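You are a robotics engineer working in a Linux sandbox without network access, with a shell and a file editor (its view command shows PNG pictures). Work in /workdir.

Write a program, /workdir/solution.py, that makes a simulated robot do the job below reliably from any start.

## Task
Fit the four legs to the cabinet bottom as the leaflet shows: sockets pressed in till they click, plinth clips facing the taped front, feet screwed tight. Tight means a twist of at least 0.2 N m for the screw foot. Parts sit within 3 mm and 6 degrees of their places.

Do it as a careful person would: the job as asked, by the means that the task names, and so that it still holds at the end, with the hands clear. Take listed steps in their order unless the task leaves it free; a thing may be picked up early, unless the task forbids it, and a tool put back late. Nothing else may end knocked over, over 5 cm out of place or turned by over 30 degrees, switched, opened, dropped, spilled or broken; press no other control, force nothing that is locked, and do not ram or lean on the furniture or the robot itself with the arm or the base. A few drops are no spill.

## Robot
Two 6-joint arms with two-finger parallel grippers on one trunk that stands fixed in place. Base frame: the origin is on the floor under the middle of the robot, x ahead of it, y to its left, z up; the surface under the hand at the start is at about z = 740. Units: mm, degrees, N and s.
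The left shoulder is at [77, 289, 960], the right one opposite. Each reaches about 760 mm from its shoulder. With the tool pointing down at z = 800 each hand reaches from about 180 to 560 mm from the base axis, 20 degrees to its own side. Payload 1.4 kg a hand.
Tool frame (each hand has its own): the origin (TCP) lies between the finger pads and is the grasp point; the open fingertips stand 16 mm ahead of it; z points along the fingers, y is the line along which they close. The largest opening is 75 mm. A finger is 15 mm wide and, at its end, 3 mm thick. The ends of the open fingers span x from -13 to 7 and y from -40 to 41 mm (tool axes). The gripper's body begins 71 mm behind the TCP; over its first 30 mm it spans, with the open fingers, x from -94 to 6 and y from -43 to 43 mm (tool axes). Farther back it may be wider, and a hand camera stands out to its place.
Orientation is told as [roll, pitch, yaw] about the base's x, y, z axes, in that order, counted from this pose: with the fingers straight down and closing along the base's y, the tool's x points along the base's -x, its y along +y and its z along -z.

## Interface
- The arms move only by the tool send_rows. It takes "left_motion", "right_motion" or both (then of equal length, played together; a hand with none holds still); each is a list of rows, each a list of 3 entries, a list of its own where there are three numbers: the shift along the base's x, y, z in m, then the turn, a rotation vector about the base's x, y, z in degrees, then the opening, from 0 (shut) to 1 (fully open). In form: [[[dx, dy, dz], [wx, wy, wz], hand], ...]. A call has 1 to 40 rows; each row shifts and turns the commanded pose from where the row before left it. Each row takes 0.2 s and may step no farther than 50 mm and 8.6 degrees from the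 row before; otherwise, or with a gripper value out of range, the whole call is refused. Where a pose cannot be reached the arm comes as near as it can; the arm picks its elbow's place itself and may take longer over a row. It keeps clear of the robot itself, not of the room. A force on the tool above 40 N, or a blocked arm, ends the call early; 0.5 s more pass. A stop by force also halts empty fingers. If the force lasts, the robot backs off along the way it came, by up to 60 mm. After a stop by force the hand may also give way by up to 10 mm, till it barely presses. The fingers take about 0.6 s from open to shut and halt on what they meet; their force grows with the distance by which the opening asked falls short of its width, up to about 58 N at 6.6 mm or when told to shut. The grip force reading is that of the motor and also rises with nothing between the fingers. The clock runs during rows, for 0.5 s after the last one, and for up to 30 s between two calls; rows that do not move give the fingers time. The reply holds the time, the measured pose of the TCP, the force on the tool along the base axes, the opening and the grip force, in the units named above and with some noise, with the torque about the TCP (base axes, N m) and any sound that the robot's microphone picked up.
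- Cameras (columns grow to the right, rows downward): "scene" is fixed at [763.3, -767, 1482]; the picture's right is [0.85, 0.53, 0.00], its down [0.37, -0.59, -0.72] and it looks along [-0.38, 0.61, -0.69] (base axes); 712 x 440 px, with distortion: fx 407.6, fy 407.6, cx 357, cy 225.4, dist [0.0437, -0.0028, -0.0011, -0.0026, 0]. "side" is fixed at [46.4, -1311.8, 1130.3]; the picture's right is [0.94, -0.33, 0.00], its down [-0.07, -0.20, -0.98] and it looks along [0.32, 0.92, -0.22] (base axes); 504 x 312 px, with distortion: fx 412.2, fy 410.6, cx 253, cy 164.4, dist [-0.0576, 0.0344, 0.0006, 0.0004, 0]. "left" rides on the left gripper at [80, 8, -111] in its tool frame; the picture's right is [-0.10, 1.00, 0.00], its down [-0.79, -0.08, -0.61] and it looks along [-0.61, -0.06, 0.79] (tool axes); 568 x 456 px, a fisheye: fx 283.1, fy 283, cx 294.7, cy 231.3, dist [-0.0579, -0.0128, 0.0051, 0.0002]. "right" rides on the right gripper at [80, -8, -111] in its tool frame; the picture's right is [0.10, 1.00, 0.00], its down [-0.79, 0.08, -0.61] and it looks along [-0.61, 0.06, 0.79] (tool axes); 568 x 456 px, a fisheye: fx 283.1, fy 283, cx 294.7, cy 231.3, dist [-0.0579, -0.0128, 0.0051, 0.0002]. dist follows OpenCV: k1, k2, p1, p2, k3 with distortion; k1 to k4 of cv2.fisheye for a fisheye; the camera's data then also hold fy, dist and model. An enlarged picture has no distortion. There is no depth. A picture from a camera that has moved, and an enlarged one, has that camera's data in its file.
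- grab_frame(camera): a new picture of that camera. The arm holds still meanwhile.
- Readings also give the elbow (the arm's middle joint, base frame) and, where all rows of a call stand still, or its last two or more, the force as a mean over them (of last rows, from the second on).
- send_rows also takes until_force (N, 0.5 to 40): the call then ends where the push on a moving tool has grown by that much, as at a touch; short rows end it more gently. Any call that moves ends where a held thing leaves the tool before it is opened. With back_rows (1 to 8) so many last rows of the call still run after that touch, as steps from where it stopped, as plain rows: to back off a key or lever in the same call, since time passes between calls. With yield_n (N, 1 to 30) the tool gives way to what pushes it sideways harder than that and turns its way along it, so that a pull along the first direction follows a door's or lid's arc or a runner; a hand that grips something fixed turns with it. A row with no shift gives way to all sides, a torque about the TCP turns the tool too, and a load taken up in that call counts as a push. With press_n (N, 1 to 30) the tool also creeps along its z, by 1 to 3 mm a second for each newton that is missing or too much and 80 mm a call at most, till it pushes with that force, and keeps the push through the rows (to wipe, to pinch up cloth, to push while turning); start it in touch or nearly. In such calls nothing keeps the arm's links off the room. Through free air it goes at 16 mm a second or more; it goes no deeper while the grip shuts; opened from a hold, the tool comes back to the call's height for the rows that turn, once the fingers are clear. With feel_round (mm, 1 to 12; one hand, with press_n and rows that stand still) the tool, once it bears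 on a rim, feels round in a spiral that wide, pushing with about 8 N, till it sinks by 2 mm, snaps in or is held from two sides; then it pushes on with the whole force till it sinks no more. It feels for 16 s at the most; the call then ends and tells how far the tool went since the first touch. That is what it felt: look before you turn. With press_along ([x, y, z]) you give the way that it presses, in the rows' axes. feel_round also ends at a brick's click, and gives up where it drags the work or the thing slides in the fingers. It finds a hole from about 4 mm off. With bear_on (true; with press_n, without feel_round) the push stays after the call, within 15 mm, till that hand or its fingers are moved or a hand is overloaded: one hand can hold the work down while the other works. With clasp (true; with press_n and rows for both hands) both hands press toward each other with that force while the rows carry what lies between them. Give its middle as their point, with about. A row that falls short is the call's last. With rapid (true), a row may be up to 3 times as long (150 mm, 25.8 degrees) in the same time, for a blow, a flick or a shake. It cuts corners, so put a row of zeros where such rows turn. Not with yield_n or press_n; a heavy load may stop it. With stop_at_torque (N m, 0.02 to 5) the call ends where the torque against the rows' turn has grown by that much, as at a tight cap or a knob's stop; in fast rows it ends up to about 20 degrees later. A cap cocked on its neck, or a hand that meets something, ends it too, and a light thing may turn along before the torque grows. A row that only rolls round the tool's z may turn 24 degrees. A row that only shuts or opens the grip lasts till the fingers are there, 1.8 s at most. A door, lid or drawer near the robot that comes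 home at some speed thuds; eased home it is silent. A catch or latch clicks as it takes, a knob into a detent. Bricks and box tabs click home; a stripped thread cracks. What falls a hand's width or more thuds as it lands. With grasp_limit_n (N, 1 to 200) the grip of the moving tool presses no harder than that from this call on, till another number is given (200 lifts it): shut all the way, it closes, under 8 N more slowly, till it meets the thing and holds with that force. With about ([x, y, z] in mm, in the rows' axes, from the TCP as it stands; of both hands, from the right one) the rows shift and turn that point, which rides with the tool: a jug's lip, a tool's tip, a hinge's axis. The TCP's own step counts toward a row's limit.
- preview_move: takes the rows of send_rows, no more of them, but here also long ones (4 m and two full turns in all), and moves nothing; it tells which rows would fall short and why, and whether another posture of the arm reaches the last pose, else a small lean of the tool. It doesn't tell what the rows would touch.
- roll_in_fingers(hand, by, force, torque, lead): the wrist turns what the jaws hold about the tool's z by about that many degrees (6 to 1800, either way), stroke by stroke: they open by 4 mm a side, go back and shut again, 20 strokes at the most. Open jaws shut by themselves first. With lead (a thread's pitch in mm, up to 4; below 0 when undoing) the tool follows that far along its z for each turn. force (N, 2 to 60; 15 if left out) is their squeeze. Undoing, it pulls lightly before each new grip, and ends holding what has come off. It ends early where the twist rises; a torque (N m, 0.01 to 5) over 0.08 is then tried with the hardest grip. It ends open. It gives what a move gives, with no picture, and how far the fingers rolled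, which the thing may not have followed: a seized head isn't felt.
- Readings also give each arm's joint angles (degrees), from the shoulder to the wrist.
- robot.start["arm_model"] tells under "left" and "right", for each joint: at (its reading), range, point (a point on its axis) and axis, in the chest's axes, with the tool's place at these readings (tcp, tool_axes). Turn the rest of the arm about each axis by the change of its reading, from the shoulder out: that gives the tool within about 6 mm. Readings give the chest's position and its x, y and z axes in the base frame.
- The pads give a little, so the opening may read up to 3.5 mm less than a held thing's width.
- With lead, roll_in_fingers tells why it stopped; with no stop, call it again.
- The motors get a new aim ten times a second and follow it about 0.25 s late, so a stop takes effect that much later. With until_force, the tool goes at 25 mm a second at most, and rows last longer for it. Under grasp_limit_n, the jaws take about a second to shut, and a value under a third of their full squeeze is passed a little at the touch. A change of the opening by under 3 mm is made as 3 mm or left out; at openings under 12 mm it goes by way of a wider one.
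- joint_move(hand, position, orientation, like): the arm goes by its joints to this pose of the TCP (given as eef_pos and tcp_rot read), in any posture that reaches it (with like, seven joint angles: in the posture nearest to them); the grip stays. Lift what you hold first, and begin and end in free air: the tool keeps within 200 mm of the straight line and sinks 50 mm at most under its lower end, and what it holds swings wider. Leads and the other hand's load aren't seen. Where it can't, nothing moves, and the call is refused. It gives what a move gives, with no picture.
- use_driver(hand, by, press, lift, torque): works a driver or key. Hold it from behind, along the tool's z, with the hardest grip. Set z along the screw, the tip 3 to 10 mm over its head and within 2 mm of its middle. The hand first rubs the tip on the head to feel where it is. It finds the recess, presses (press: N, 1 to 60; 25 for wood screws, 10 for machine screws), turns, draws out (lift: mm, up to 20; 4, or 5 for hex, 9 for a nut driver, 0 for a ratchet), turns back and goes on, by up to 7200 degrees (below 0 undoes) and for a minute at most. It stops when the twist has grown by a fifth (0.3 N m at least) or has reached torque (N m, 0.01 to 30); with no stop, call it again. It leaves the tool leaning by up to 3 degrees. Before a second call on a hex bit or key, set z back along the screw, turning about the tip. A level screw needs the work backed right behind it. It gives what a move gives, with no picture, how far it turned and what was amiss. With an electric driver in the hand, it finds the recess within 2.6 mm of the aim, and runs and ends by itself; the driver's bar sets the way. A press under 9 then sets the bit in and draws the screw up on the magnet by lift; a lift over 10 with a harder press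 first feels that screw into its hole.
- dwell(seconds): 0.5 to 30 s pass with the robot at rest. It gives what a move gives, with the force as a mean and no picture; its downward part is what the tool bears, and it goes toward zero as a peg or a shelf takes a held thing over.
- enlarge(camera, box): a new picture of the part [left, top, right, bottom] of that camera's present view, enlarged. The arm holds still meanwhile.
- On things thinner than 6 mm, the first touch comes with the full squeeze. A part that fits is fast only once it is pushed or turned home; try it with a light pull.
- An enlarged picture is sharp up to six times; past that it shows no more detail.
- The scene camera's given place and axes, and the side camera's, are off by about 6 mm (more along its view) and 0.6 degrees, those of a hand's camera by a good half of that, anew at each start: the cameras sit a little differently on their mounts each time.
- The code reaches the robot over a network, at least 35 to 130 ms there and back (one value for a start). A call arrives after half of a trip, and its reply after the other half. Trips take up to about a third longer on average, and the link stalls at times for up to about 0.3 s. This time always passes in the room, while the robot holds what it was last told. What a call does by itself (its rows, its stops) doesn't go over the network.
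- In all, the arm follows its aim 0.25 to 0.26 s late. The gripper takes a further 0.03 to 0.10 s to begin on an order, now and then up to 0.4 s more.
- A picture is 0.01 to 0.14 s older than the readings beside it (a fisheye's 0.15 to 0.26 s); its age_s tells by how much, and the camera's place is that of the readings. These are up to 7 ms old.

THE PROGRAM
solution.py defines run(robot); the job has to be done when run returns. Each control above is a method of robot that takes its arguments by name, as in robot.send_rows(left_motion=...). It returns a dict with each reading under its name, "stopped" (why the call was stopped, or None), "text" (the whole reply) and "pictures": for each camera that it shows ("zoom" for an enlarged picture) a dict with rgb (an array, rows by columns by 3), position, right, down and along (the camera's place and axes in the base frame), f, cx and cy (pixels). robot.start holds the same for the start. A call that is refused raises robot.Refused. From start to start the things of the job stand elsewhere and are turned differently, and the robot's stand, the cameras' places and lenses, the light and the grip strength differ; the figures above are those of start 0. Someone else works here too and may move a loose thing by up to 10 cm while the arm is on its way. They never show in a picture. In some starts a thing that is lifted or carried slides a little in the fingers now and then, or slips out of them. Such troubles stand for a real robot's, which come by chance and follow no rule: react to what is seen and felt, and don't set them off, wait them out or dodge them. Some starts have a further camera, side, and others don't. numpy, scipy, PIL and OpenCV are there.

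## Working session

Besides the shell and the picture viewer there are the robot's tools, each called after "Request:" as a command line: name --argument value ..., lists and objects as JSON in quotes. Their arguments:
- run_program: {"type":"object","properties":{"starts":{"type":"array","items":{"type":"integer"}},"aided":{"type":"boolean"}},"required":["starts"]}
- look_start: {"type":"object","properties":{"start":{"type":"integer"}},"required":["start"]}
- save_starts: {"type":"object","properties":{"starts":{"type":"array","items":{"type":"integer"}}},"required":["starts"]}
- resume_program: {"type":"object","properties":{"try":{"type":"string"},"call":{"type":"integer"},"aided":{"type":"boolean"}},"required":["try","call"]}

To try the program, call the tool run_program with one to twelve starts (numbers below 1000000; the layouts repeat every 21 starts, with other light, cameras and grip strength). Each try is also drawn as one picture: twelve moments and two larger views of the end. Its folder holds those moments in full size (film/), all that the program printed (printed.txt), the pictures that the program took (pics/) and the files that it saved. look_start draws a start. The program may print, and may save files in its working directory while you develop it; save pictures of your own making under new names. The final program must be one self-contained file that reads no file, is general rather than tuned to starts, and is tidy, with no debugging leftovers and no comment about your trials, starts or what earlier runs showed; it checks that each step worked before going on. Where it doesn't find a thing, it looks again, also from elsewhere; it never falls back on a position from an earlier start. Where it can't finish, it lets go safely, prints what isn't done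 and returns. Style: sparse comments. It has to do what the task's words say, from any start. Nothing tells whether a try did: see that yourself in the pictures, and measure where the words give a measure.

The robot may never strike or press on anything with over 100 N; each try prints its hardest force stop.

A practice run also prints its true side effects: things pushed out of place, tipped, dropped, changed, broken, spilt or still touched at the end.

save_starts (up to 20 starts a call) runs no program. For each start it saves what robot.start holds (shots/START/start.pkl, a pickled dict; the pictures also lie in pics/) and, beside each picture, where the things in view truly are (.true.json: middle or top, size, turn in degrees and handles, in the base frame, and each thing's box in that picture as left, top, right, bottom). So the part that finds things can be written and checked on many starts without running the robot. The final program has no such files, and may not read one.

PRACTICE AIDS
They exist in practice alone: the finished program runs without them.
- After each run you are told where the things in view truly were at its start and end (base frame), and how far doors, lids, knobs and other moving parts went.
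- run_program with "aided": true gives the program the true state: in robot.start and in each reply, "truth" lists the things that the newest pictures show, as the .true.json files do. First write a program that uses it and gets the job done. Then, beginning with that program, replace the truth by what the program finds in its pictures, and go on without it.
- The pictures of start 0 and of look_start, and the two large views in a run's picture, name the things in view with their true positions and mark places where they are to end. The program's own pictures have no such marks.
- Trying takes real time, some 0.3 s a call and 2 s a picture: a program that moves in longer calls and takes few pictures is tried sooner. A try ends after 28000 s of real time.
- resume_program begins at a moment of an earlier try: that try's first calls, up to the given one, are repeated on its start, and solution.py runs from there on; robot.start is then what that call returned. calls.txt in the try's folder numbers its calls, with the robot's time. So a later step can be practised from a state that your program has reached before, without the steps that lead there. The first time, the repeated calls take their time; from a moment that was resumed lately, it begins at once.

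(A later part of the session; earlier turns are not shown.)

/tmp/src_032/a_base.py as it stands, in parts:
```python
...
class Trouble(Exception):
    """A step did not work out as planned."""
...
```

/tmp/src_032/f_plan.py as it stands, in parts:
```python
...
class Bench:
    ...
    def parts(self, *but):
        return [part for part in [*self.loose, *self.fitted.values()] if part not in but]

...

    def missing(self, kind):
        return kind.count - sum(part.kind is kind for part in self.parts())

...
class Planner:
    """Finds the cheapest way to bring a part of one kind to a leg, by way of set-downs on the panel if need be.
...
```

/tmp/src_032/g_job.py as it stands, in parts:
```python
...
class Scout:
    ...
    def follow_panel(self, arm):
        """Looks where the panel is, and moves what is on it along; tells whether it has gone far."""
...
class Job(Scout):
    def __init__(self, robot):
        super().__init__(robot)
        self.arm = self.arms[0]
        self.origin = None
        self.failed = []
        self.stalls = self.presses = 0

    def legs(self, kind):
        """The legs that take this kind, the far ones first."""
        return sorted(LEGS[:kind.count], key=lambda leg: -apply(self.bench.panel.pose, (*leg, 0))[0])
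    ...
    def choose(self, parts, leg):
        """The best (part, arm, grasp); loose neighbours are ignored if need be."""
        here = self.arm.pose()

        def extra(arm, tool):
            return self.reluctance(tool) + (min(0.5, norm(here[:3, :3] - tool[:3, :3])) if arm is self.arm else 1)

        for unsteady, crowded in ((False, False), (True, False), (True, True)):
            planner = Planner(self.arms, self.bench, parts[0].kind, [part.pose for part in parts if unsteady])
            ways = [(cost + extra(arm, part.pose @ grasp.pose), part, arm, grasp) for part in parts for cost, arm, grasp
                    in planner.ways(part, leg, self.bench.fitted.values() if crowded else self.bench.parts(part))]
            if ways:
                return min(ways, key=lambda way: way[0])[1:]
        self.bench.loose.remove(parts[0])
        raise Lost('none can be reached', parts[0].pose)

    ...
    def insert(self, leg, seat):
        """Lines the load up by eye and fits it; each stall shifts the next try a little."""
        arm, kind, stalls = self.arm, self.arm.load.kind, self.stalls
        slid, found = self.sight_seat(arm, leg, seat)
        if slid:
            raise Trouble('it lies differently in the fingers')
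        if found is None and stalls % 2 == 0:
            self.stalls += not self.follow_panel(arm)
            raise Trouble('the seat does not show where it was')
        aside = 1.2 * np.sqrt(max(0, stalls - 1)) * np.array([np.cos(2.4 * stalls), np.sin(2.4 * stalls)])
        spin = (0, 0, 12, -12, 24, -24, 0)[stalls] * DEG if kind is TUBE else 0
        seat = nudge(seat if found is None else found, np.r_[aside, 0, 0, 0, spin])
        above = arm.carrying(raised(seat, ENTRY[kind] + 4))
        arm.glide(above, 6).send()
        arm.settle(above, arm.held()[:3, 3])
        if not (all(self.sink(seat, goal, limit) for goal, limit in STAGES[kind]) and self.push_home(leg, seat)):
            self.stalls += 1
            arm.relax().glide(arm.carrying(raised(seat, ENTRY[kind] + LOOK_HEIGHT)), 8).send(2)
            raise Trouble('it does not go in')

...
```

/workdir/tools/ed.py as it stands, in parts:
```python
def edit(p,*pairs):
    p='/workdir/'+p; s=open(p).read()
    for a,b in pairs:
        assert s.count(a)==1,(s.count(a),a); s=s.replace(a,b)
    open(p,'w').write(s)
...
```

```bash
cd /workdir && sed -n 1,110p runs/032_start75/dev.txt | cut -c1-240
```

```text
  25   52 calibrated left 12 1.03 (500.0 -50.0 758.0 y-80.0 l0.0)
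  35   69 survey (1,) c(420 301 l1) s(615 320 l0) s(517 310 l0) c(430 207 l0) s(527 217 l0) s(625 225 l0)
  60  127 calibrated right 12 0.72 (500.0 -50.0 758.0 y-80.0 l0.0)
  70  142 survey (-1,) c(420 301 l1) s(615 320 l0) s(517 310 l0) c(430 207 l0) s(527 217 l0) s(625 225 l0) f(413 -383 l1) t(413 -303 l0) f(509 -478 l1) f(536 -359 l1) t(670 -372 l2) f(624 -475 l0) t(355 -425 l1) t(705 -304 l1)
  73  154 panel [ 0.3  0.3  0.   0.   0.  -0. ] 0.98
  73  154 == socket (92, 104) real 373
  73  154  choose (615.4 320.4 759.9 y95.6 l0.1) l(612 325 785 h-54 t55 r-0 room53) w38 cpu 6.4
  75  164  loose [-2.6 -1.5  1.4 -0.1 -0.2 -0.1] 0.79 
  75  164  choose (612.8 318.9 761.3 y95.6 l0.1) l(609 324 787 h-54 t55 r0 room52) w38 cpu 0.0
  77  169  reach True [ 0.8  0.9  1.1 -0.1  0.1 -0.1]
  78  170  squeeze True F[-2.2 -1.7  0.6] T-0.03 w37.2
  79  171  dest (True, True, '(618.7 -122.3 758.0 y100.0 l0.0)', 'l(615 -118 784 h-50 t55 r-0 room15)') cpu 0.0
  81  176  load False [-0.1  0.1 -1.1  0.4 -0.2  0.2] 0.71 
  81  176  seat [-2.   1.7 -0.3  0.   0.  -0.1] 0.95 [-1.9  2.   0.4  0.1  0.3 -0.1]
  86  183    ! stopped in row 4 (left hand): the arm was blocked; the commanded pose is now the measured  
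  87  192    ! stopped in row 35 (left hand): the arm was blocked; the commanded pose is now the measured 
  87  192  sink False [-0.1 -0.3 13.6 -0.  -0.   0.4] -> [-2.7 -4.8  5.3 -1.3  0.1 -1.2] calls 3 F[0.3 0.7 0.4] T-0.06 w37.2
  88  194 >>> socket at (92, 104): it does not go in.
  88  194  dest (True, True, '(618.7 -122.3 758.0 y100.0 l0.0)', 'l(615 -118 783 h-50 t55 r0 room14)') cpu 0.0
  90  195  load False [ 0.1 -0.  -0.3  0.   0.2  0.1] 0.70 
  90  195  seat False 0.96 [-11.    8.6   0.8   0.    0.1   0. ]
  96  211  sink True [ 0.2 -0.5 14.7 -0.2 -0.2  0.3] -> [ -7.9 -10.2   3.8  -2.9   0.1  -2.6] calls 3 F[-4.7  1.5  9.5] T-0.04 w37.2
  99  221    ! stopped in row 10 (left hand): the arm was blocked; the commanded pose is now the measured 
  99  221  press False (112.2 104.8 24.8 y176.5 l9.4) F[-5.2  5.1  0.7] T-0.03 w37.2
 100  222 >>> socket at (92, 104): it does not go in.
 100  222  dest (True, True, '(618.7 -122.3 758.0 y100.0 l0.0)', 'l(615 -119 783 h-50 t55 r0 room14)') cpu 0.0
 102  224  load False [ 0.4 -0.  -0.7  0.1  2.  -0. ] 0.65 
 102  224  seat False 0.81 [-16.4   5.5   0.4  -0.    0.2  -1.3]
 104  228 panel [-17.    5.1   0.    0.    0.   -1. ] 0.98
 104  228 >>> socket at (92, 104): the seat does not show where it was.
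 104  228  dest (True, True, '(600.4 -119.2 758.0 y99.0 l0.0)', 'l(597 -115 783 h-50 t57 r0 room36)') cpu 0.0
 106  232  load False [-0.1 -0.   0.1  0.1 -0.1 -0.1] 0.71 
 106  232  seat [-2.3  1.4 -0.5  0.   0.  -0.3] 0.95 [-1.9  2.   0.2  0.1  0.3 -0.3]
 109  237  sink True [ 0.6 -0.4 14.4 -0.1 -0.4  0.2] -> [-2.7  0.6  1.3  0.   0.3 -0.3] calls 2 F[-5.6  4.5  8.6] T-0.08 w37.2
 111  244    ! None snap
 111  244  press True (91.0 101.7 -1.5 y179.2 l0.8) F[-1.3  1.7  1.7] T0.04 w37.2
 111  244  release (91.0 101.7 -1.5 y179.2 l0.8) F[-1.3  1.7  1.7] T0.04 w37.2
 113  247  fitted True [-2.1  0.5  0.9  0.  -0.4 -0.3] 0.82 
 113  247 == socket (-92, 104) real 606
 113  247  choose (517.1 310.3 759.6 y95.8 l0.3) l(516 312 782 h-54 t25 r0 room103) w38 cpu 0.1
 115  253  loose [-1.  -1.2  2.2 -0.2 -0.2 -0.1] 0.89 
 115  253  choose (516.1 309.0 761.8 y95.7 l0.2) l(514 311 785 h-54 t25 r0 room103) w38 cpu 0.0
 116  256  reach True [ 0.1  0.1  0.3  0.2 -0.1  0. ]
 117  257  squeeze True F[-1.3  0.7  0.5] T-0.04 w37.2
 118  258  dest (True, True, '(571.7 62.5 758.0 y99.0 l0.0)', 'l(570 65 781 h-51 t25 r-0 room29)') cpu 0.0
 120  262  load False [0.5 0.1 0.5 0.3 0.2 0. ] 0.84 
 120  262  seat [-0.7 -0.1 -0.1  0.   0.  -0.1] 0.87 [-0.9  0.1 -0.2  0.  -0.  -0.1]
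 127  272  sink True [-0.3 -0.3 13.9 -0.5  0.3 -0.2] -> [-1.1  0.1  3.5  0.4  0.3 -0. ] calls 2 F[ 2.5 -0.4  8.1] T-0.06 w37.2
 128  275    ! None snap
 128  275  press True (-92.5 102.6 -0.7 y-179.9 l0.6) F[-7.6  3.8  0.2] T-0.05 w37.2
 128  275  release (-92.5 102.6 -0.7 y-179.9 l0.6) F[-7.6  3.8  0.2] T-0.05 w37.2
 130  278  fitted True [-0.6  0.1  1.4  0.3 -0.1  0. ] 0.96 
 130  278 == socket (92, -104) real 673
 130  278  choose (526.6 216.7 759.0 y95.8 l0.5) l(525 219 782 h-54 t25 r0 room102) w38 cpu 0.1
 132  282  loose [-1.1 -1.8  2.5 -0.5 -0.1 -0.1] 0.94 
 132  282  choose (525.5 214.9 761.5 y95.8 l0.2) l(524 217 784 h-54 t25 r0 room103) w38 cpu 0.0
 133  285  reach True [-1.2  0.7 -1.8  0.1 -0.1  0.1]
 134  286  squeeze True F[-2.2  1.1  1.2] T0.01 w37.2
 135  288  dest (True, True, '(394.9 -151.6 758.0 y99.0 l0.0)', 'l(393 -149 779 h-51 t25 r-0 room43)') cpu 0.0
 137  292  load False [ 0.4  0.1  0.4  0.4  0.1 -0. ] 0.72 
 137  292  seat [-0.9  0.9 -0.6  0.   0.   0.1] 0.92 [-1.1  1.  -0.4  0.1 -0.1  0.1]
 142  300  sink True [-0.1  0.  13.7 -0.1 -0.4  0.3] -> [-2.2 -0.2  4.6 -0.   0.6 -0.2] calls 2 F[ 2.3 -3.2  7.4] T0.00 w37.2
 143  303    ! None snap
 143  303  press True (91.7 -106.6 -0.4 y179.8 l0.8) F[-0.7  2.   1.9] T0.10 w37.2
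 143  303  release (91.7 -106.6 -0.4 y179.8 l0.8) F[-0.7  2.   1.9] T0.10 w37.2
 145  306  fitted True [-1.2  0.2  1.2 -0.1  0.5 -0. ] 0.92 
 145  306 == socket (-92, -104) real 737
 145  306  choose (624.8 225.2 759.9 y95.7 l0.1) l(623 227 782 h-54 t35 r0 room31) w38 cpu 3.6
 147  315  loose [-2.  -1.5  2.4  0.   0.  -0.1] 0.90 
 147  315  choose (622.7 223.7 762.3 y95.6 l0.1) l(621 226 785 h-54 t35 r0 room33) w38 cpu 4.2
 150  324  reach True [-2.3  1.1 -3.1  0.2  0.7  0.2]
 151  326  squeeze True F[-2.1  0.2  1. ] T0.01 w37.2
 152  327  dest (False, np.True_, '(419.9 39.0 768.3 y54.0 l23.3)', 'l(416 36 788 h-98 t15 r11 room107)') cpu 9.0
 154  339  load False [ 0.9  0.6 -0.5  0.1 -0.5  0.8] 0.81 
 157  344  release (-92.2 -50.1 10.0 y134.9 l23.4) F[-1.8  1.5  2.3] T0.03 w37.2
 158  347  choose (419.9 39.0 768.3 y54.0 l23.3) l(412 34 789 h-36 t5 r23 room65) w38 cpu 0.1
 160  352  loose [ 1.2  0.5  0.4 -0.1 -0.1  0.2] 0.86 
 160  352  choose (421.1 39.5 768.7 y54.1 l23.3) l(414 34 789 h-36 t5 r23 room64) w38 cpu 0.0
 164  358  reach True [-1.3 -1.3 -0.   0.   0.1 -0.2]
 165  364  squeeze False F[ 1.8 -2.  -0.2] T-0.05 w9.8
 165  364  release None F[ 1.8 -2.  -0.2] T-0.05 w9.8
 166  367 >>> socket at (-92, -104): the grasp missed.
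 166  367  choose (421.1 39.5 768.7 y54.1 l23.3) r(418 31 789 h144 t5 r-23 room39) w38 cpu 0.1
 169  379  loose [ 4.3  6.6  0.2 -0.3  5.2 -4.7] 0.26 
 169  379 >>> socket at (-92, -104): it is not where it was.
 183  410 survey (0, 15) c(420 301 l1) c(430 207 l0) f(413 -383 l1) t(413 -303 l0) f(509 -478 l1) f(536 -359 l1) t(670 -372 l2) f(624 -475 l0) t(355 -425 l1) t(705 -304 l1) s(433 54 l23)
 183  410  choose (435.2 56.1 766.4 y46.1 l23.1) l(430 52 788 h-106 t-10 r11 room89) w38 cpu 0.1
 186  421  loose [ 0.2 -0.1  1.6 -0.1 -0.1  0. ] 0.83 
 186  421  choose (435.4 56.0 768.0 y46.2 l23.1) l(430 52 790 h-106 t-10 r11 room89) w38 cpu 0.1
 189  426  reach True [-0.7  1.2 -0.3  0.1  0.2 -0.3]
 190  428  squeeze True F[ 4.4 -4.  -0.1] T-0.06 w37.2
 191  429  dest (True, True, '(366.3 30.1 758.0 y99.0 l0.0)', 'l(364 33 780 h-51 t10 r-0 room105)') cpu 0.0
 193  433  load False [-0.6  0.   0.1 -0.1 -0.1  0.1] 0.95 
 193  433  seat [-0.2  1.   0.6  0.   0.  -0.1] 0.89 [-0.4  0.7  0.1  0.   0.2 -0.1]
 196  438  sink True [ 0.2 -0.3 13.4  0.2 -0.1  0.2] -> [-1.3 -1.3  4.4 -0.5  0.5 -0.2] calls 2 F[ 1.4 -0.8  7.1] T0.02 w37.2
 197  441    ! None snap
 197  441  press True (-91.9 -105.6 -0.4 y179.8 l1.0) F[-0.9 -0.6  0.3] T0.05 w37.2
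 197  441  release (-91.9 -105.6 -0.4 y179.8 l1.0) F[-0.9 -0.6  0.3] T0.05 w37.2
 199  444  fitted True [-0.7 -0.   1.  -1.1  0.   0.1] 0.94 
 199  444 == tube (92, 104) real 1029
 199  444  choose (413.0 -302.8 749.9 y31.3 l0.4) r(412 -300 810 h-59 t35 r-0 room86) w32 cpu 0.6
 202  452  loose [ 1.   0.5  0.2 -0.   0.  59.9] 0.75 
 202  452  choose (414.0 -302.3 750.1 y91.3 l0.4) r(412 -300 810 h-59 t35 r0 room86) w32 cpu 0.2
 204  457  reach True [-0.3  0.7  0.1  0.2  0.  -0.1]
 205  458  squeeze True F[1.3 0.  1.7] T0.02 w30.7
 206  460  dest (True, True, '(600.4 -119.2 762.0 y159.0 l0.0)', 'r(597 -120 822 h9 t35 r-0 room58)') cpu 0.0
 208  464  load False [ 0.1  0.3  0.4 -0.3 -0.1 -0.4] 0.78 
 208  464  seat [-1.6  1.7  0.2  0.   0.   0. ] 0.95 [-1.4  1.6  0.2 -0.1 -0.2  0. ]
 212  470  sink True [ 0.3  0.7 27.1 -0.2  0.   0.3] -> [-0.3  0.  10.8 -0.1  0.   0. ] calls 1 F[3.7 1.7 0.8] T0.01 w30.7
 214  473  release (90.9 101.8 3.4 y-120.1 l0.5) F[-0.8  0.4  7.4] T0.02 w30.7
```

```bash
cd /workdir && sed -n 1,30p src/a_base.py && cat > /tmp/e.py <<'EOF'
exec(open('/workdir/tools/ed.py').read())
edit('src/f_plan.py',
("""    def missing(self, kind):
""","""    def without(self, parts):
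        bench = copy.copy(self)
        bench.loose = [part for part in self.loose if part not in parts]
        return bench

    def missing(self, kind):
"""))
edit('src/g_job.py',
("""            planner = Planner(self.arms, self.bench, parts[0].kind, [part.pose for part in parts if unsteady])
""","""            bench = self.bench.without(parts if crowded or len(parts) == 1 else ())
            planner = Planner(self.arms, bench, parts[0].kind, [part.pose for part in parts if unsteady])
"""),
("""        self.stalls = self.presses = 0

""","""        self.stalls = self.presses = 0
        self.panel_checked = False

"""),
("""        if found is None and stalls % 2 == 0:
            self.stalls += not self.follow_panel(arm)
            raise Trouble('the seat does not show where it was')
""","""        if found is None and not self.panel_checked:
            self.panel_checked = not self.follow_panel(arm)
            raise Trouble('the seat does not show where it was')
        self.panel_checked = False
"""))
EOF
python3 /tmp/e.py; grep -n "^import\|^from" src/a_base.py; cat src/trace.py | head -123
```

```text
"""Fits four legs to a cabinet bottom: sockets, tubes, plinth clips, then feet.

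Both arms are first calibrated by looking at the panel. Parts are found by fitting their
shapes to the hand cameras' pictures; a small planner chooses grasps, and set-downs where a
part has to change hands or be turned. Units: mm and radians; DEG marks degrees.
"""
import itertools
import re

import cv2
import numpy as np
from scipy.spatial import ConvexHull
from scipy.spatial.transform import Rotation

DEG = np.pi / 180
EX, EY, EZ = np.eye(3)
HANDS = ('left', 'right')
TABLE_Z = 740.0
BOARD_Z = TABLE_Z + 9
PANEL_Z = TABLE_Z + 18
LEGS = [(-92, -104), (92, -104), (-92, 104), (92, 104)]
TOOL_DOWN = np.diag([-1.0, 1.0, -1.0])


class Trouble(Exception):
    """A step did not work out as planned."""


class Lost(Trouble):
    """A part is no longer where it was last known to be."""
7:import itertools
8:import re
10:import cv2
11:import numpy as np
12:from scipy.spatial import ConvexHull
13:from scipy.spatial.transform import Rotation

import sys, pickle, time, os, traceback, builtins
np.set_printoptions(precision=1, suppress=True, linewidth=200)
T = dict(calls=0, t=0.0, share=0.0, view=None, job=None, truth={}, log=[], t0=time.time(), n=0, stop=None)
OUT = globals().get('OUT', '.')
_f = open(OUT + '/dev.txt', 'w')
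def say(*a): builtins.print('%4d %4.0f' % (T['calls'], T['t']), *a, file=_f, flush=True)
def print(*a):
    say('>>>', *a)
    if not str(a[0]).split(' ')[1:2] == ['at']: builtins.print(*a)
def show(d): return np.round(np.r_[d[:3], d[3:] / DEG], 1)
def where(M): return '(%.1f %.1f %.1f y%.1f l%.1f)' % (*M[:3, 3], yaw_of(M) / DEG, lean_of(M) / DEG)
def hand(arm, M): return '%s(%.0f %.0f %.0f h%.0f t%.0f r%.0f room%.0f)' % (arm.name[0], *M[:3, 3], np.arctan2(-M[0, 1], M[1, 1]) / DEG, np.arctan2(-M[2, 0], -M[2, 2]) / DEG, np.arcsin(M[2, 1]) / DEG, arm.joints_for(M)[1])
def forces(arm): r = arm.link.reply; return 'F%s T%.2f w%.1f' % (np.array(r[arm.name + '_ft_force']), r[arm.name + '_ft_torque'][2], arm.width())
def snap(tag, bodies, others=(), view=None):
    view = view or T['view']; scale = 1.4 if view.model == 'fisheye' else 1
    im = cv2.resize((255 * (view.raw[:, :, ::-1] / 255.) ** 0.7).astype(np.uint8), None, fx=scale, fy=scale, interpolation=cv2.INTER_CUBIC)
    for b in bodies:
        e = Edges(view, b, [o for o in list(bodies) + list(others) if o not in view.riders], 1)
        for u, o in zip(e.uv, e.outer) if e.count else ():
            x, y = np.rint((u + .5) * scale - .5).astype(int); im[max(y, 0):y + 2, max(x, 0):x + 2] = (0, 255, 0) if o else (255, 0, 255)
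    cv2.putText(im, '%d %s' % (T['calls'], tag), (5, 20), 0, .7, (0, 0, 255), 2)
    cv2.imwrite(OUT + '/s%04d_%s.jpg' % (T['calls'], tag), im, [cv2.IMWRITE_JPEG_QUALITY, 85])
def truly(p):
    near = [t for t in T['truth'] if p.kind.name in t['name']]
    if not near: return ''
    t = min(near, key=lambda t: norm(np.array(t['centre']) - p.middle()))
    return 'TRUE d%s y%s t%s' % (np.array(t['centre']) - p.middle(), t['yaw'], t['tilt'])
def hook(owner, name, before=None, after=None):
    raw = owner.__dict__[name]; static = isinstance(raw, staticmethod); f = raw.__func__ if static else raw
    def g(*a, **k):
        s = before(*a, **k) if before else None; r = None
        try:
            r = f(*a, **k); return r
        finally:
            try:
                if after: after(s, r, *a, **k)
            except Exception: say('TRACE', name, traceback.format_exc(limit=-1))
    setattr(owner, name, staticmethod(g) if static else g)
def _called(s, r, self, name, **k):
    T['calls'] += 1; r = r or {}; T['t'] = r.get('t', T['t'])
    if r.get('truth'): T['truth'] = r['truth'] if isinstance(r['truth'], list) else r['truth'].get('things', [])
    if r.get('stopped') or r.get('heard'): say('   !', r.get('stopped') and r['stopped'][:90], r.get('heard') or '')
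    T['log'].append((T['calls'], name, k, {a: b for a, b in r.items() if a not in ('pictures', 'text')}))
def _calling(self, name, **k):
    if T.get('since') and T['t'] - T['since'] > T.get('patience', 450): T['since'] = None; print('OUT OF PATIENCE'); raise Enough
hook(Link, 'call', _calling, _called)
def _looked(s, r, self, *a):
    if r is None: return
    T['view'] = r
    if T['job'].bench.loose or T['job'].bench.fitted:
        with open(OUT + '/views.pkl', 'ab') as f: pickle.dump(dict(call=T['calls'], arm=self.name, pose=r.pose, gain=self.gain, camera=self.camera, width=self.width(), load=self.load and (self.load.kind.name, self.load.pose), bench=benchdata(T['job'].bench), png=cv2.imencode('.png', r.raw)[1], cam=(r.focal, r.centre, r.model, r.dist)), f)
hook(Arm, 'look', None, _looked)
_rate, _fit = rate, fit
def rate(views, body, others=()):
    r = _rate(views, body, others); T['share'], T['rated'] = r[0], body; return r
def share(b, others=()): return '%.2f' % _rate([T['view']], b, others)[0]
def benchdata(B): return dict(panel=B.panel.pose, leaflet=B.leaflet, loose=[(p.kind.name, p.pose) for p in B.loose], fitted=[(k.name, l, p.pose, p.home) for (k, l), p in B.fitted.items()])
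def keep(job):
    pickle.dump(dict(bench=benchdata(job.bench), start={k: v for k, v in T['start'].items()}, parked=[a.name for a in job.parked], arm=job.arm.name,
        arms={a.name: {k: getattr(a, k) for k in ('errors', 'gain', 'camera', 'sights', 'q', 'aim', 'command', 'heading', 'play', 'opening')} for a in job.arms}), open(OUT + '/state%04d.pkl' % T['calls'], 'wb'))
    pickle.dump(T['log'], open(OUT + '/log.pkl', 'wb'))
class Enough(BaseException): pass
def _install(self, kind, leg):
    say('==', kind.name, leg, 'real %.0f' % (time.time() - T['t0'])); keep(self); T['n'] += 1; T['since'] = T['t']
    if T['stop'] and T['stop'](kind, leg): raise Enough
hook(Job, 'install', _install)
hook(Scout, 'calibrate', None, lambda s, r, self, arm, sc: say('calibrated', arm.name, len(arm.sights), arm.sights and '%.2f' % arm.misfit(), self.bench.panel and where(self.bench.panel.pose)))
hook(Scout, 'survey', None, lambda s, r, self, *a: say('survey', a, ' '.join('%s(%.0f %.0f l%.0f)' % (p.kind.name[0], *p.middle()[:2], lean_of(p.pose) / DEG) for p in self.bench.loose)))
hook(Scout, 'follow_panel', lambda self, arm: self.bench.panel.pose, lambda s, r, self, arm: (say('panel', show(offset(s, self.bench.panel.pose)), '%.2f' % T['share']), snap('panel', self.bench.bodies())))
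hook(Job, 'choose', lambda *a: time.process_time(), lambda s, r, self, *a: r and say(' choose', where(r[0].pose), hand(r[1], r[0].pose @ r[2].pose), 'w%.0f' % r[2].width, 'cpu %.1f' % (time.process_time() - s)))
hook(Scout, 'sight_loose', lambda self, arm, p: p.pose, lambda s, r, self, arm, p: (say(' loose', show(offset(s, p.pose)), share(p, self.bench.bodies(p)), truly(p)), snap('loose', [p], self.bench.bodies(p))))
hook(Job, 'reach_for', None, lambda s, r, self, p, g: say(' reach', r, show(offset(p.pose @ g.pose, self.arm.pose()))))
hook(Job, 'squeeze', None, lambda s, r, self: say(' squeeze', r, forces(self.arm)))
hook(Scout, 'sight_load', lambda arm, v: arm.held(), lambda s, r, arm, v: (say(' load', r, show(offset(s, arm.held())), share(arm.load), truly(Part(arm.load.kind, arm.pose() @ arm.held()))), snap('load', [arm.load])))
hook(Scout, 'sight_seat', None, lambda s, r, self, arm, leg, seat: r and (say(' seat', r[1] is not None and show(offset(seat, r[1])), '%.2f' % T['share'], show(offset(self.bench.panel.pose if arm.load.kind is SOCKET else self.bench.fitted[SOCKET if arm.load.kind is TUBE else TUBE, leg].pose, T['rated'].pose))), snap('load', [arm.load, T['rated']], [b for b in self.bench.parts() if norm(b.pose[:3, 3] - T['rated'].pose[:3, 3]) > 8])))
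hook(Planner, 'destination', lambda *a: time.process_time(), lambda s, r, self, arm, g, leg: say(' dest', r and (r[1], r[2], where(r[0]), hand(arm, r[0] @ g.pose)), 'cpu %.1f' % (time.process_time() - s)))
hook(Planner, 'stroke', None, lambda s, r, self, seat, a: r and say(' stroke', hand(r[0], seat @ turn(EZ, r[2]) @ r[1].pose), 'span %.0f' % ((r[2] - r[3]) / DEG)))
def _rel(job, seat): return show(offset(seat, job.arm.pose() @ job.arm.held()))
hook(Job, 'sink', lambda self, seat, *a: (T['calls'], _rel(self, seat)), lambda s, r, self, seat, *a: say(' sink', r, s[1], '->', self.arm.load and _rel(self, seat), 'calls', T['calls'] - s[0], forces(self.arm)))
def _joint(s, r, self, arm, leg, seat):
    if r and T.get('threading'): say(' JOINT', r[0], r[1] is not None and show(offset(r[1], arm.pose() @ arm.held())), forces(arm))
hook(Scout, 'sight_seat', None, _joint)
hook(Job, 'start_thread', lambda *a: T.update(threading=1), lambda s, r, *a: (T.pop('threading'), say(' thread', r)))
hook(Job, 'press_in', None, lambda s, r, self: say(' press', r, self.arm.load and where(inv(self.bench.panel.pose) @ self.arm.pose() @ self.arm.held()), forces(self.arm)))
def _release(self):
    a = self.arm; say(' release', a.load and where(inv(self.bench.panel.pose) @ a.pose() @ a.held()), forces(a))
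hook(Job, 'release', _release)
hook(Scout, 'recognise', None, lambda s, r, self, arm, p, leg, *a: (say(' fitted', r, show(offset(self.bench.seat_of(p, leg), p.pose)), share(p, self.bench.bodies(p)), truly(p)), snap('fitted', [p], self.bench.bodies(p))))
def _square(self, leg):
    say('== square', leg, 'real %.0f' % (time.time() - T['t0'])); keep(self); T['since'] = T['t']
hook(Job, 'square', _square)
hook(Job, 'push_round', None, lambda s, r, self, p, leg: say(' pushed', hand(self.arm, p.pose @ self.arm.grasp.pose), 'cost %.1f' % self.arm.grasp.cost, self.arm.grasp.pose[:3, 3]))
def _tighten(self, *a): T['turning'] = True
hook(Job, 'tighten', _tighten, lambda s, r, self, p, leg: (T.pop('turning'), say(' tight', p.home, '%.1f' % (p.pose[2, 3] - PANEL_Z - 82))))
hook(Arm, 'send', lambda self, *a, **k: (self.pose(), len(self.rows)), lambda s, r, self, *a, **k: T.get('turning') and self.opening == 0 and s[1] != 2 and say('   turn', s[1], show(offset(s[0], self.pose()))[[2, 5]], forces(self)))
def restore(robot, path):
    D = pickle.load(open(path, 'rb')); K = {k.name: k for k in KINDS}; B = D['bench']
    class F: start = D['start']
    job = Job(F); job.link.robot, job.link.reply = robot, robot.start; T['start'] = D['start']; T['calls'] = int(path[-8:-4])
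    for a in job.arms:
        for k, v in D['arms'][a.name].items(): k == 'lag' or setattr(a, k, v)
        if len(a.sights): a.find_stretch()
        if a.name in D['parked']: job.parked.add(a)
        if a.name == D['arm']: job.arm = a
    job.bench.panel, job.bench.leaflet, job.bench.loose = Body(PANEL, B['panel']), B['leaflet'], [Part(K[k], M) for k, M in B['loose']]
    for k, l, M, home in B['fitted']: p = job.bench.fitted[K[k], l] = Part(K[k], M); p.home = home
    job.leaflet_finder = LeafletFinder(job.bench.panel); job.prepare = lambda: None
    done = {key for key, p in job.bench.fitted.items() if p.home}; legs = job.legs; job.legs = lambda kind: [l for l in legs(kind) if (kind, l) not in done or T.get('final')]
    _fp = job.follow_panel
    def fp(arm):
        T['final'] = sys._getframe(1).f_code.co_name == 'work' or T.get('final'); return _fp(arm)
    job.follow_panel = fp
    return job
def traced(robot, state=None, stop=None):
    T['start'] = robot.start; T['stop'] = stop
    job = T['job'] = restore(robot, state) if state else Job(robot)
    for stage in (job.work, job.clear_away):
        try: stage()
        except (Trouble, np.linalg.LinAlgError) as trouble: print(f'Giving up: {trouble}.')
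        except Enough: pass
        except Exception: print(traceback.format_exc(limit=-4))
    job.report(); keep(job); say('END real %.0f' % (time.time() - T['t0']))
```

```bash
cd /workdir && sed -i 's/^import itertools$/import copy\nimport itertools/' src/a_base.py && ./mk.sh && (python3 tools/fake.py 17 > /tmp/fake17.txt 2>&1 &) ; cd /workdir; sed -n 28,200p src/a_base.py; cat src/b_shapes.py
```

```text
class Lost(Trouble):
    """A part is no longer where it was last known to be."""

    def __init__(self, message, pose):
        super().__init__(message)
        self.pose = pose


SETBACKS = (Trouble, ValueError)        # a fit that has nothing to go by raises the latter


# ---------------------------------------------------------------- poses

def norm(v):
    return float(np.linalg.norm(v))


def dot(a, b):
    return (a * b).sum(-1)


def unit(v):
    v = np.asarray(v, float)
    return v / (np.linalg.norm(v, axis=-1, keepdims=True) + 1e-12)


def wrap(angle, period=2 * np.pi):
    return (angle + period / 2) % period - period / 2


def rot(vector):
    return cv2.Rodrigues(np.array(vector, float))[0]


def rotvec(R):
    return Rotation.from_matrix(R).as_rotvec()


def frame(p=(0, 0, 0), R=None):
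    M = np.eye(4)
    M[:3, 3] = p
    if R is not None:
        M[:3, :3] = R
    return M


def turn(axis, angle):
    return frame(R=rot(axis * angle))


def level(x, y, z, yaw=0.0):
    return frame((x, y, z), rot(EZ * yaw))


def inv(M):
    return frame(-M[:3, :3].T @ M[:3, 3], M[:3, :3].T)


def apply(M, points):
    return np.asarray(points, float) @ M[:3, :3].T + M[:3, 3]


def nudge(M, step):
    """M shifted and turned about its own origin, in the outer frame's axes."""
    return frame(M[:3, 3] + step[:3], rot(step[3:]) @ M[:3, :3])


def offset(A, B):
    """The step that nudges A onto B."""
    return np.r_[B[:3, 3] - A[:3, 3], rotvec(B[:3, :3] @ A[:3, :3].T)]


def raised(M, dz):
    return frame(M[:3, 3] + EZ * dz, M[:3, :3])


def yaw_of(M):
    return float(np.arctan2(M[1, 0] - M[0, 1], M[0, 0] + M[1, 1]))


def lean_of(M):
    return float(np.arccos(np.clip(M[2, 2], -1, 1)))


def tool_pose(p, heading, tilt):
    """Fingers down, then leaned by tilt toward the heading, with the camera behind them."""
    return frame(p, rot(EZ * heading) @ rot(-EY * tilt) @ TOOL_DOWN)


# ---------------------------------------------------------------- shapes

def circle(r, z, n=40, phase=0.0):
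    a = phase + np.arange(n) * 2 * np.pi / n
    return np.c_[r * np.cos(a), r * np.sin(a), np.full(n, float(z))]


def hexagon(across, z):
    """Two of the flats face along x."""
    return circle(across / np.sqrt(3), z, 6, 30 * DEG)


def rounded(width, depth, r, z):
    points = []
    for k, (sx, sy) in enumerate(((1, 1), (-1, 1), (-1, -1), (1, -1))):
        for a in (k + np.linspace(0, 1, 5)) * np.pi / 2:
            points.append((sx * (width / 2 - r) + r * np.cos(a), sy * (depth / 2 - r) + r * np.sin(a), z))
    return np.array(points)


def rectangle(x0, x1, y0, y1, z):
    return np.array([(x0, y0, z), (x1, y0, z), (x1, y1, z), (x0, y1, z)], float)


def box(x0, x1, y0, y1, z0, z1):
    return np.r_[rectangle(x0, x1, y0, y1, z0), rectangle(x0, x1, y0, y1, z1)]


class Shape:
    """A union of convex pieces, with points sampled along the edges that show in pictures."""

    def __init__(self, colour=None, spacing=2.5, roughness=0.0):
        self.colour, self.spacing, self.roughness = colour, spacing, roughness
        self.pieces, self.samples = [], []

    def solid(self, *loops):
        self.pieces.append(np.vstack(loops))

    def edge(self, a, b, normal_a, normal_b, smooth=False):
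        count = max(1, round(norm(b - a) / self.spacing))
        for t in (np.arange(count) + 0.5) / count:
            self.samples.append(np.r_[a + t * (b - a), unit(b - a), normal_a, normal_b, smooth])

    def skin(self, loops, first=True, last=True):
        """Edges of the surface through these loops; first and last close it with flat caps."""
        loops = list(loops)
        if first:
            loops.insert(0, 0 * loops[0] + loops[0].mean(0))
        if last:
            loops.append(0 * loops[-1] + loops[-1].mean(0))
        L = np.array(loops)
        N = np.roll(L, -1, 1)
        normals = unit(np.cross(N[1:] - L[:-1], L[1:] - N[:-1]))
        for i, j in np.ndindex(normals.shape[:2]):
            bend = normals[i, j] @ normals[i, j - 1]
            if bend < 0.9999:
                self.edge(L[i, j], L[i + 1, j], normals[i, j - 1], normals[i, j], bend > 0.7)
            if i:
                self.edge(L[i, j], N[i, j], normals[i - 1, j], normals[i, j], normals[i - 1, j] @ normals[i, j] > 0.95)

    def done(self):
        planes, self.firsts = [], []
        for piece in self.pieces:
            self.firsts.append(sum(map(len, planes)))
            equations = ConvexHull(piece).equations
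            planes.append(equations[np.unique(equations.round(4), axis=0, return_index=True)[1]])
        self.planes = np.vstack(planes)
        self.corners = np.vstack(self.pieces)
        self.centre = (self.corners.min(0) + self.corners.max(0)) / 2
        self.radius = np.linalg.norm(self.corners - self.centre, axis=1).max()
        if self.samples:
            S = np.array(self.samples)
            S = S[self.distance(S[:, :3]) > -0.3]
            self.points, self.tangents, self.normal_a, self.normal_b = (S[:, i:i + 3] for i in (0, 3, 6, 9))
            self.smooth = S[:, 12] > 0
        return self

    def distance(self, points):
        """A lower bound of each point's distance to the shape; negative inside."""
        d = points @ self.planes[:, :3].T + self.planes[:, 3]
        return np.maximum.reduceat(d, self.firsts, axis=-1).min(-1)

    def hides(self, eye, points, grow=0.0):
        """Which of the sight lines from eye to the points run through the shape."""
        rays = points - eye
        out = np.zeros(len(points), bool)
        t = np.clip(rays @ (self.centre - eye) / (rays ** 2).sum(1), 0, 1)
        near = np.linalg.norm(eye + rays * t[:, None] - self.centre, axis=1) < self.radius + abs(grow)
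        if near.any():
            slope = rays[near] @ self.planes[:, :3].T + 1e-12
            t = (grow - self.planes[:, :3] @ eye - self.planes[:, 3]) / slope
            enter = np.maximum.reduceat(np.where(slope < 0, t, 0), self.firsts, axis=1)
            leave = np.minimum.reduceat(np.where(slope > 0, t, 1), self.firsts, axis=1)
            out[near] = (np.maximum(enter, 0) < np.minimum(leave, 1)).any(1)
        return out

    def filling(self, step):
        """Grid points inside the shape."""
        lo, hi = self.corners.min(0), self.corners.max(0)
        axes = [np.linspace(a + 1, b - 1, max(2, int((b - a) / step) + 1)) for a, b in zip(lo, hi)]
        grid = np.stack(np.meshgrid(*axes), -1).reshape(-1, 3)
        return grid[self.distance(grid) < 0]


def socket_shape():
    """Origin under the flange; the dowels lie along y."""
    s = Shape('black')
    plate = [rounded(52, 66, 7.8, 0), rounded(52, 66, 7.8, 2.8), rounded(51.2, 65.2, 7.4, 3.2)]
    s.solid(*plate)
    s.skin(plate)
    collar = [hexagon(38.1, 3.2), hexagon(38.1, 27), hexagon(29.8, 27), hexagon(26.8, 25.5), hexagon(26.8, 3.2)]
    s.skin(collar, False, False)
    for j in range(6):
        s.solid(*[loop[[j - 1, j]] for loop in collar])
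    for y in (-16, 16):
        dowel = [circle(r, z, 16) + (0, y, 0) for r, z in ((2.8, -10), (3.8, -8.5), (3.8, 0))]
        s.solid(*dowel)
        s.skin(dowel, True, False)
    return s.done()


def tube_shape():
    """Origin at the hexagonal end."""
    s = Shape('grey')
    spigot = [hexagon(23.4, 0), hexagon(26.1, 1.5), hexagon(26.1, 24.5)]
    s.solid(*spigot)
    s.skin(spigot, True, False)
    s.solid(circle(16, 24.5, 20), circle(16, 78, 20))
    s.solid(circle(14, 78, 20), circle(14, 96, 20))
    s.skin([circle(16, 24.5), circle(16, 78), circle(14.1, 78), circle(14.1, 94), circle(13.1, 96)])
    return s.done()


def foot_shape():
    """Origin at the mouth of the neck; the fluted rim is taken as round."""
    s = Shape('black', roughness=0.35)
    profile = [(18.7, 0), (18.7, 27), (27.8, 34), (28.6, 34), (28.6, 44)]
    for i in (0, 1, 3):
        s.solid(circle(*profile[i], 20), circle(*profile[i + 1], 20))
    s.skin([circle(r, z) for r, z in profile])
    return s.done()


def clip_shape():
    """Origin under the middle of the ring; the plate faces -y."""
    s = Shape('orange')
    wall = np.array([(16.7, 0), (20.7, 0), (20.7, 20), (16.7, 20)])
    loops = [np.c_[wall[:, 0] * np.cos(a), wall[:, 0] * np.sin(a), wall[:, 1]] for a in np.linspace(420, 120, 31) * DEG]
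    s.skin(loops)
    for i in range(0, 30, 3):
        s.solid(loops[i], loops[i + 1], loops[i + 2], loops[i + 3])
    for x, y0, y1 in ((7, -28, -18), (21.9, -31.9, -27.9)):
        s.solid(box(-x, x, y0, y1, 0, 20))
        s.skin([rectangle(-x, x, y0, y1, 0), rectangle(-x, x, y0, y1, 20)])
    return s.done()


def panel_shape():
    """Origin in the middle of the top; the tape lies toward -y."""
    s = Shape('white', 6.0)
    s.solid(box(-132, 132, -150, 150, -18, 0))
    top = rectangle(-132, 132, -149, 150, 0)
    for a, b in zip(top, np.roll(top, -1, 0)):
        outward = unit(np.cross(b - a, EZ))
        s.edge(a, b, EZ, outward)
        s.edge(a - 18 * EZ, b - 18 * EZ, outward, -EZ)
    holes = [circle(4, 0, 16) + (x, y + d, 0) for (x, y), d in itertools.product(LEGS, (-16, 16))]
    for loop in [rectangle(-50, 50, -144, -120, 0)] + holes:
        for a, b in zip(loop, np.roll(loop, -1, 0)):
            s.edge(a, b, EZ, unit(EZ - 0.01 * unit(np.cross(b - a, EZ))))
    return s.done()


# z, far edge in x, and the inner and outer face's distance from the pad
FINGER_SECTIONS = [(-74, -94, 4, 28), (-51.5, -94, 4.1, 23), (-35.1, -54.2, 3.1, 16.2), (-17.5, -33.7, 1, 8.9),
                   (-7.5, -24.7, 0.5, 6.3), (5.5, -13.1, 0, 4.3), (13.5, -5.3, 0, 2.8)]


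def finger_shape(sides, gap=0.0):
    """Fingers in tool axes, with their pads this far apart."""
    s = Shape('black')
    for side in sides:
        loops = [rectangle(x, 6, *sorted((side * (gap / 2 + inner), side * (gap / 2 + outer))), z)
                 for z, x, inner, outer in FINGER_SECTIONS]
        for pair in zip(loops, loops[1:]):
            s.solid(*pair)
        s.skin(loops[2:], False, True)
    return s.done()


def palm_shape():
    s = Shape()
    s.solid(box(-96, 7, -45, 45, -87, -61))
    s.solid(box(-94, -70, -25, 25, -112, -87))
    s.solid(circle(31, -87, 12) - EX * 44, circle(31, -200, 12) - EX * 44)
    return s.done()
```

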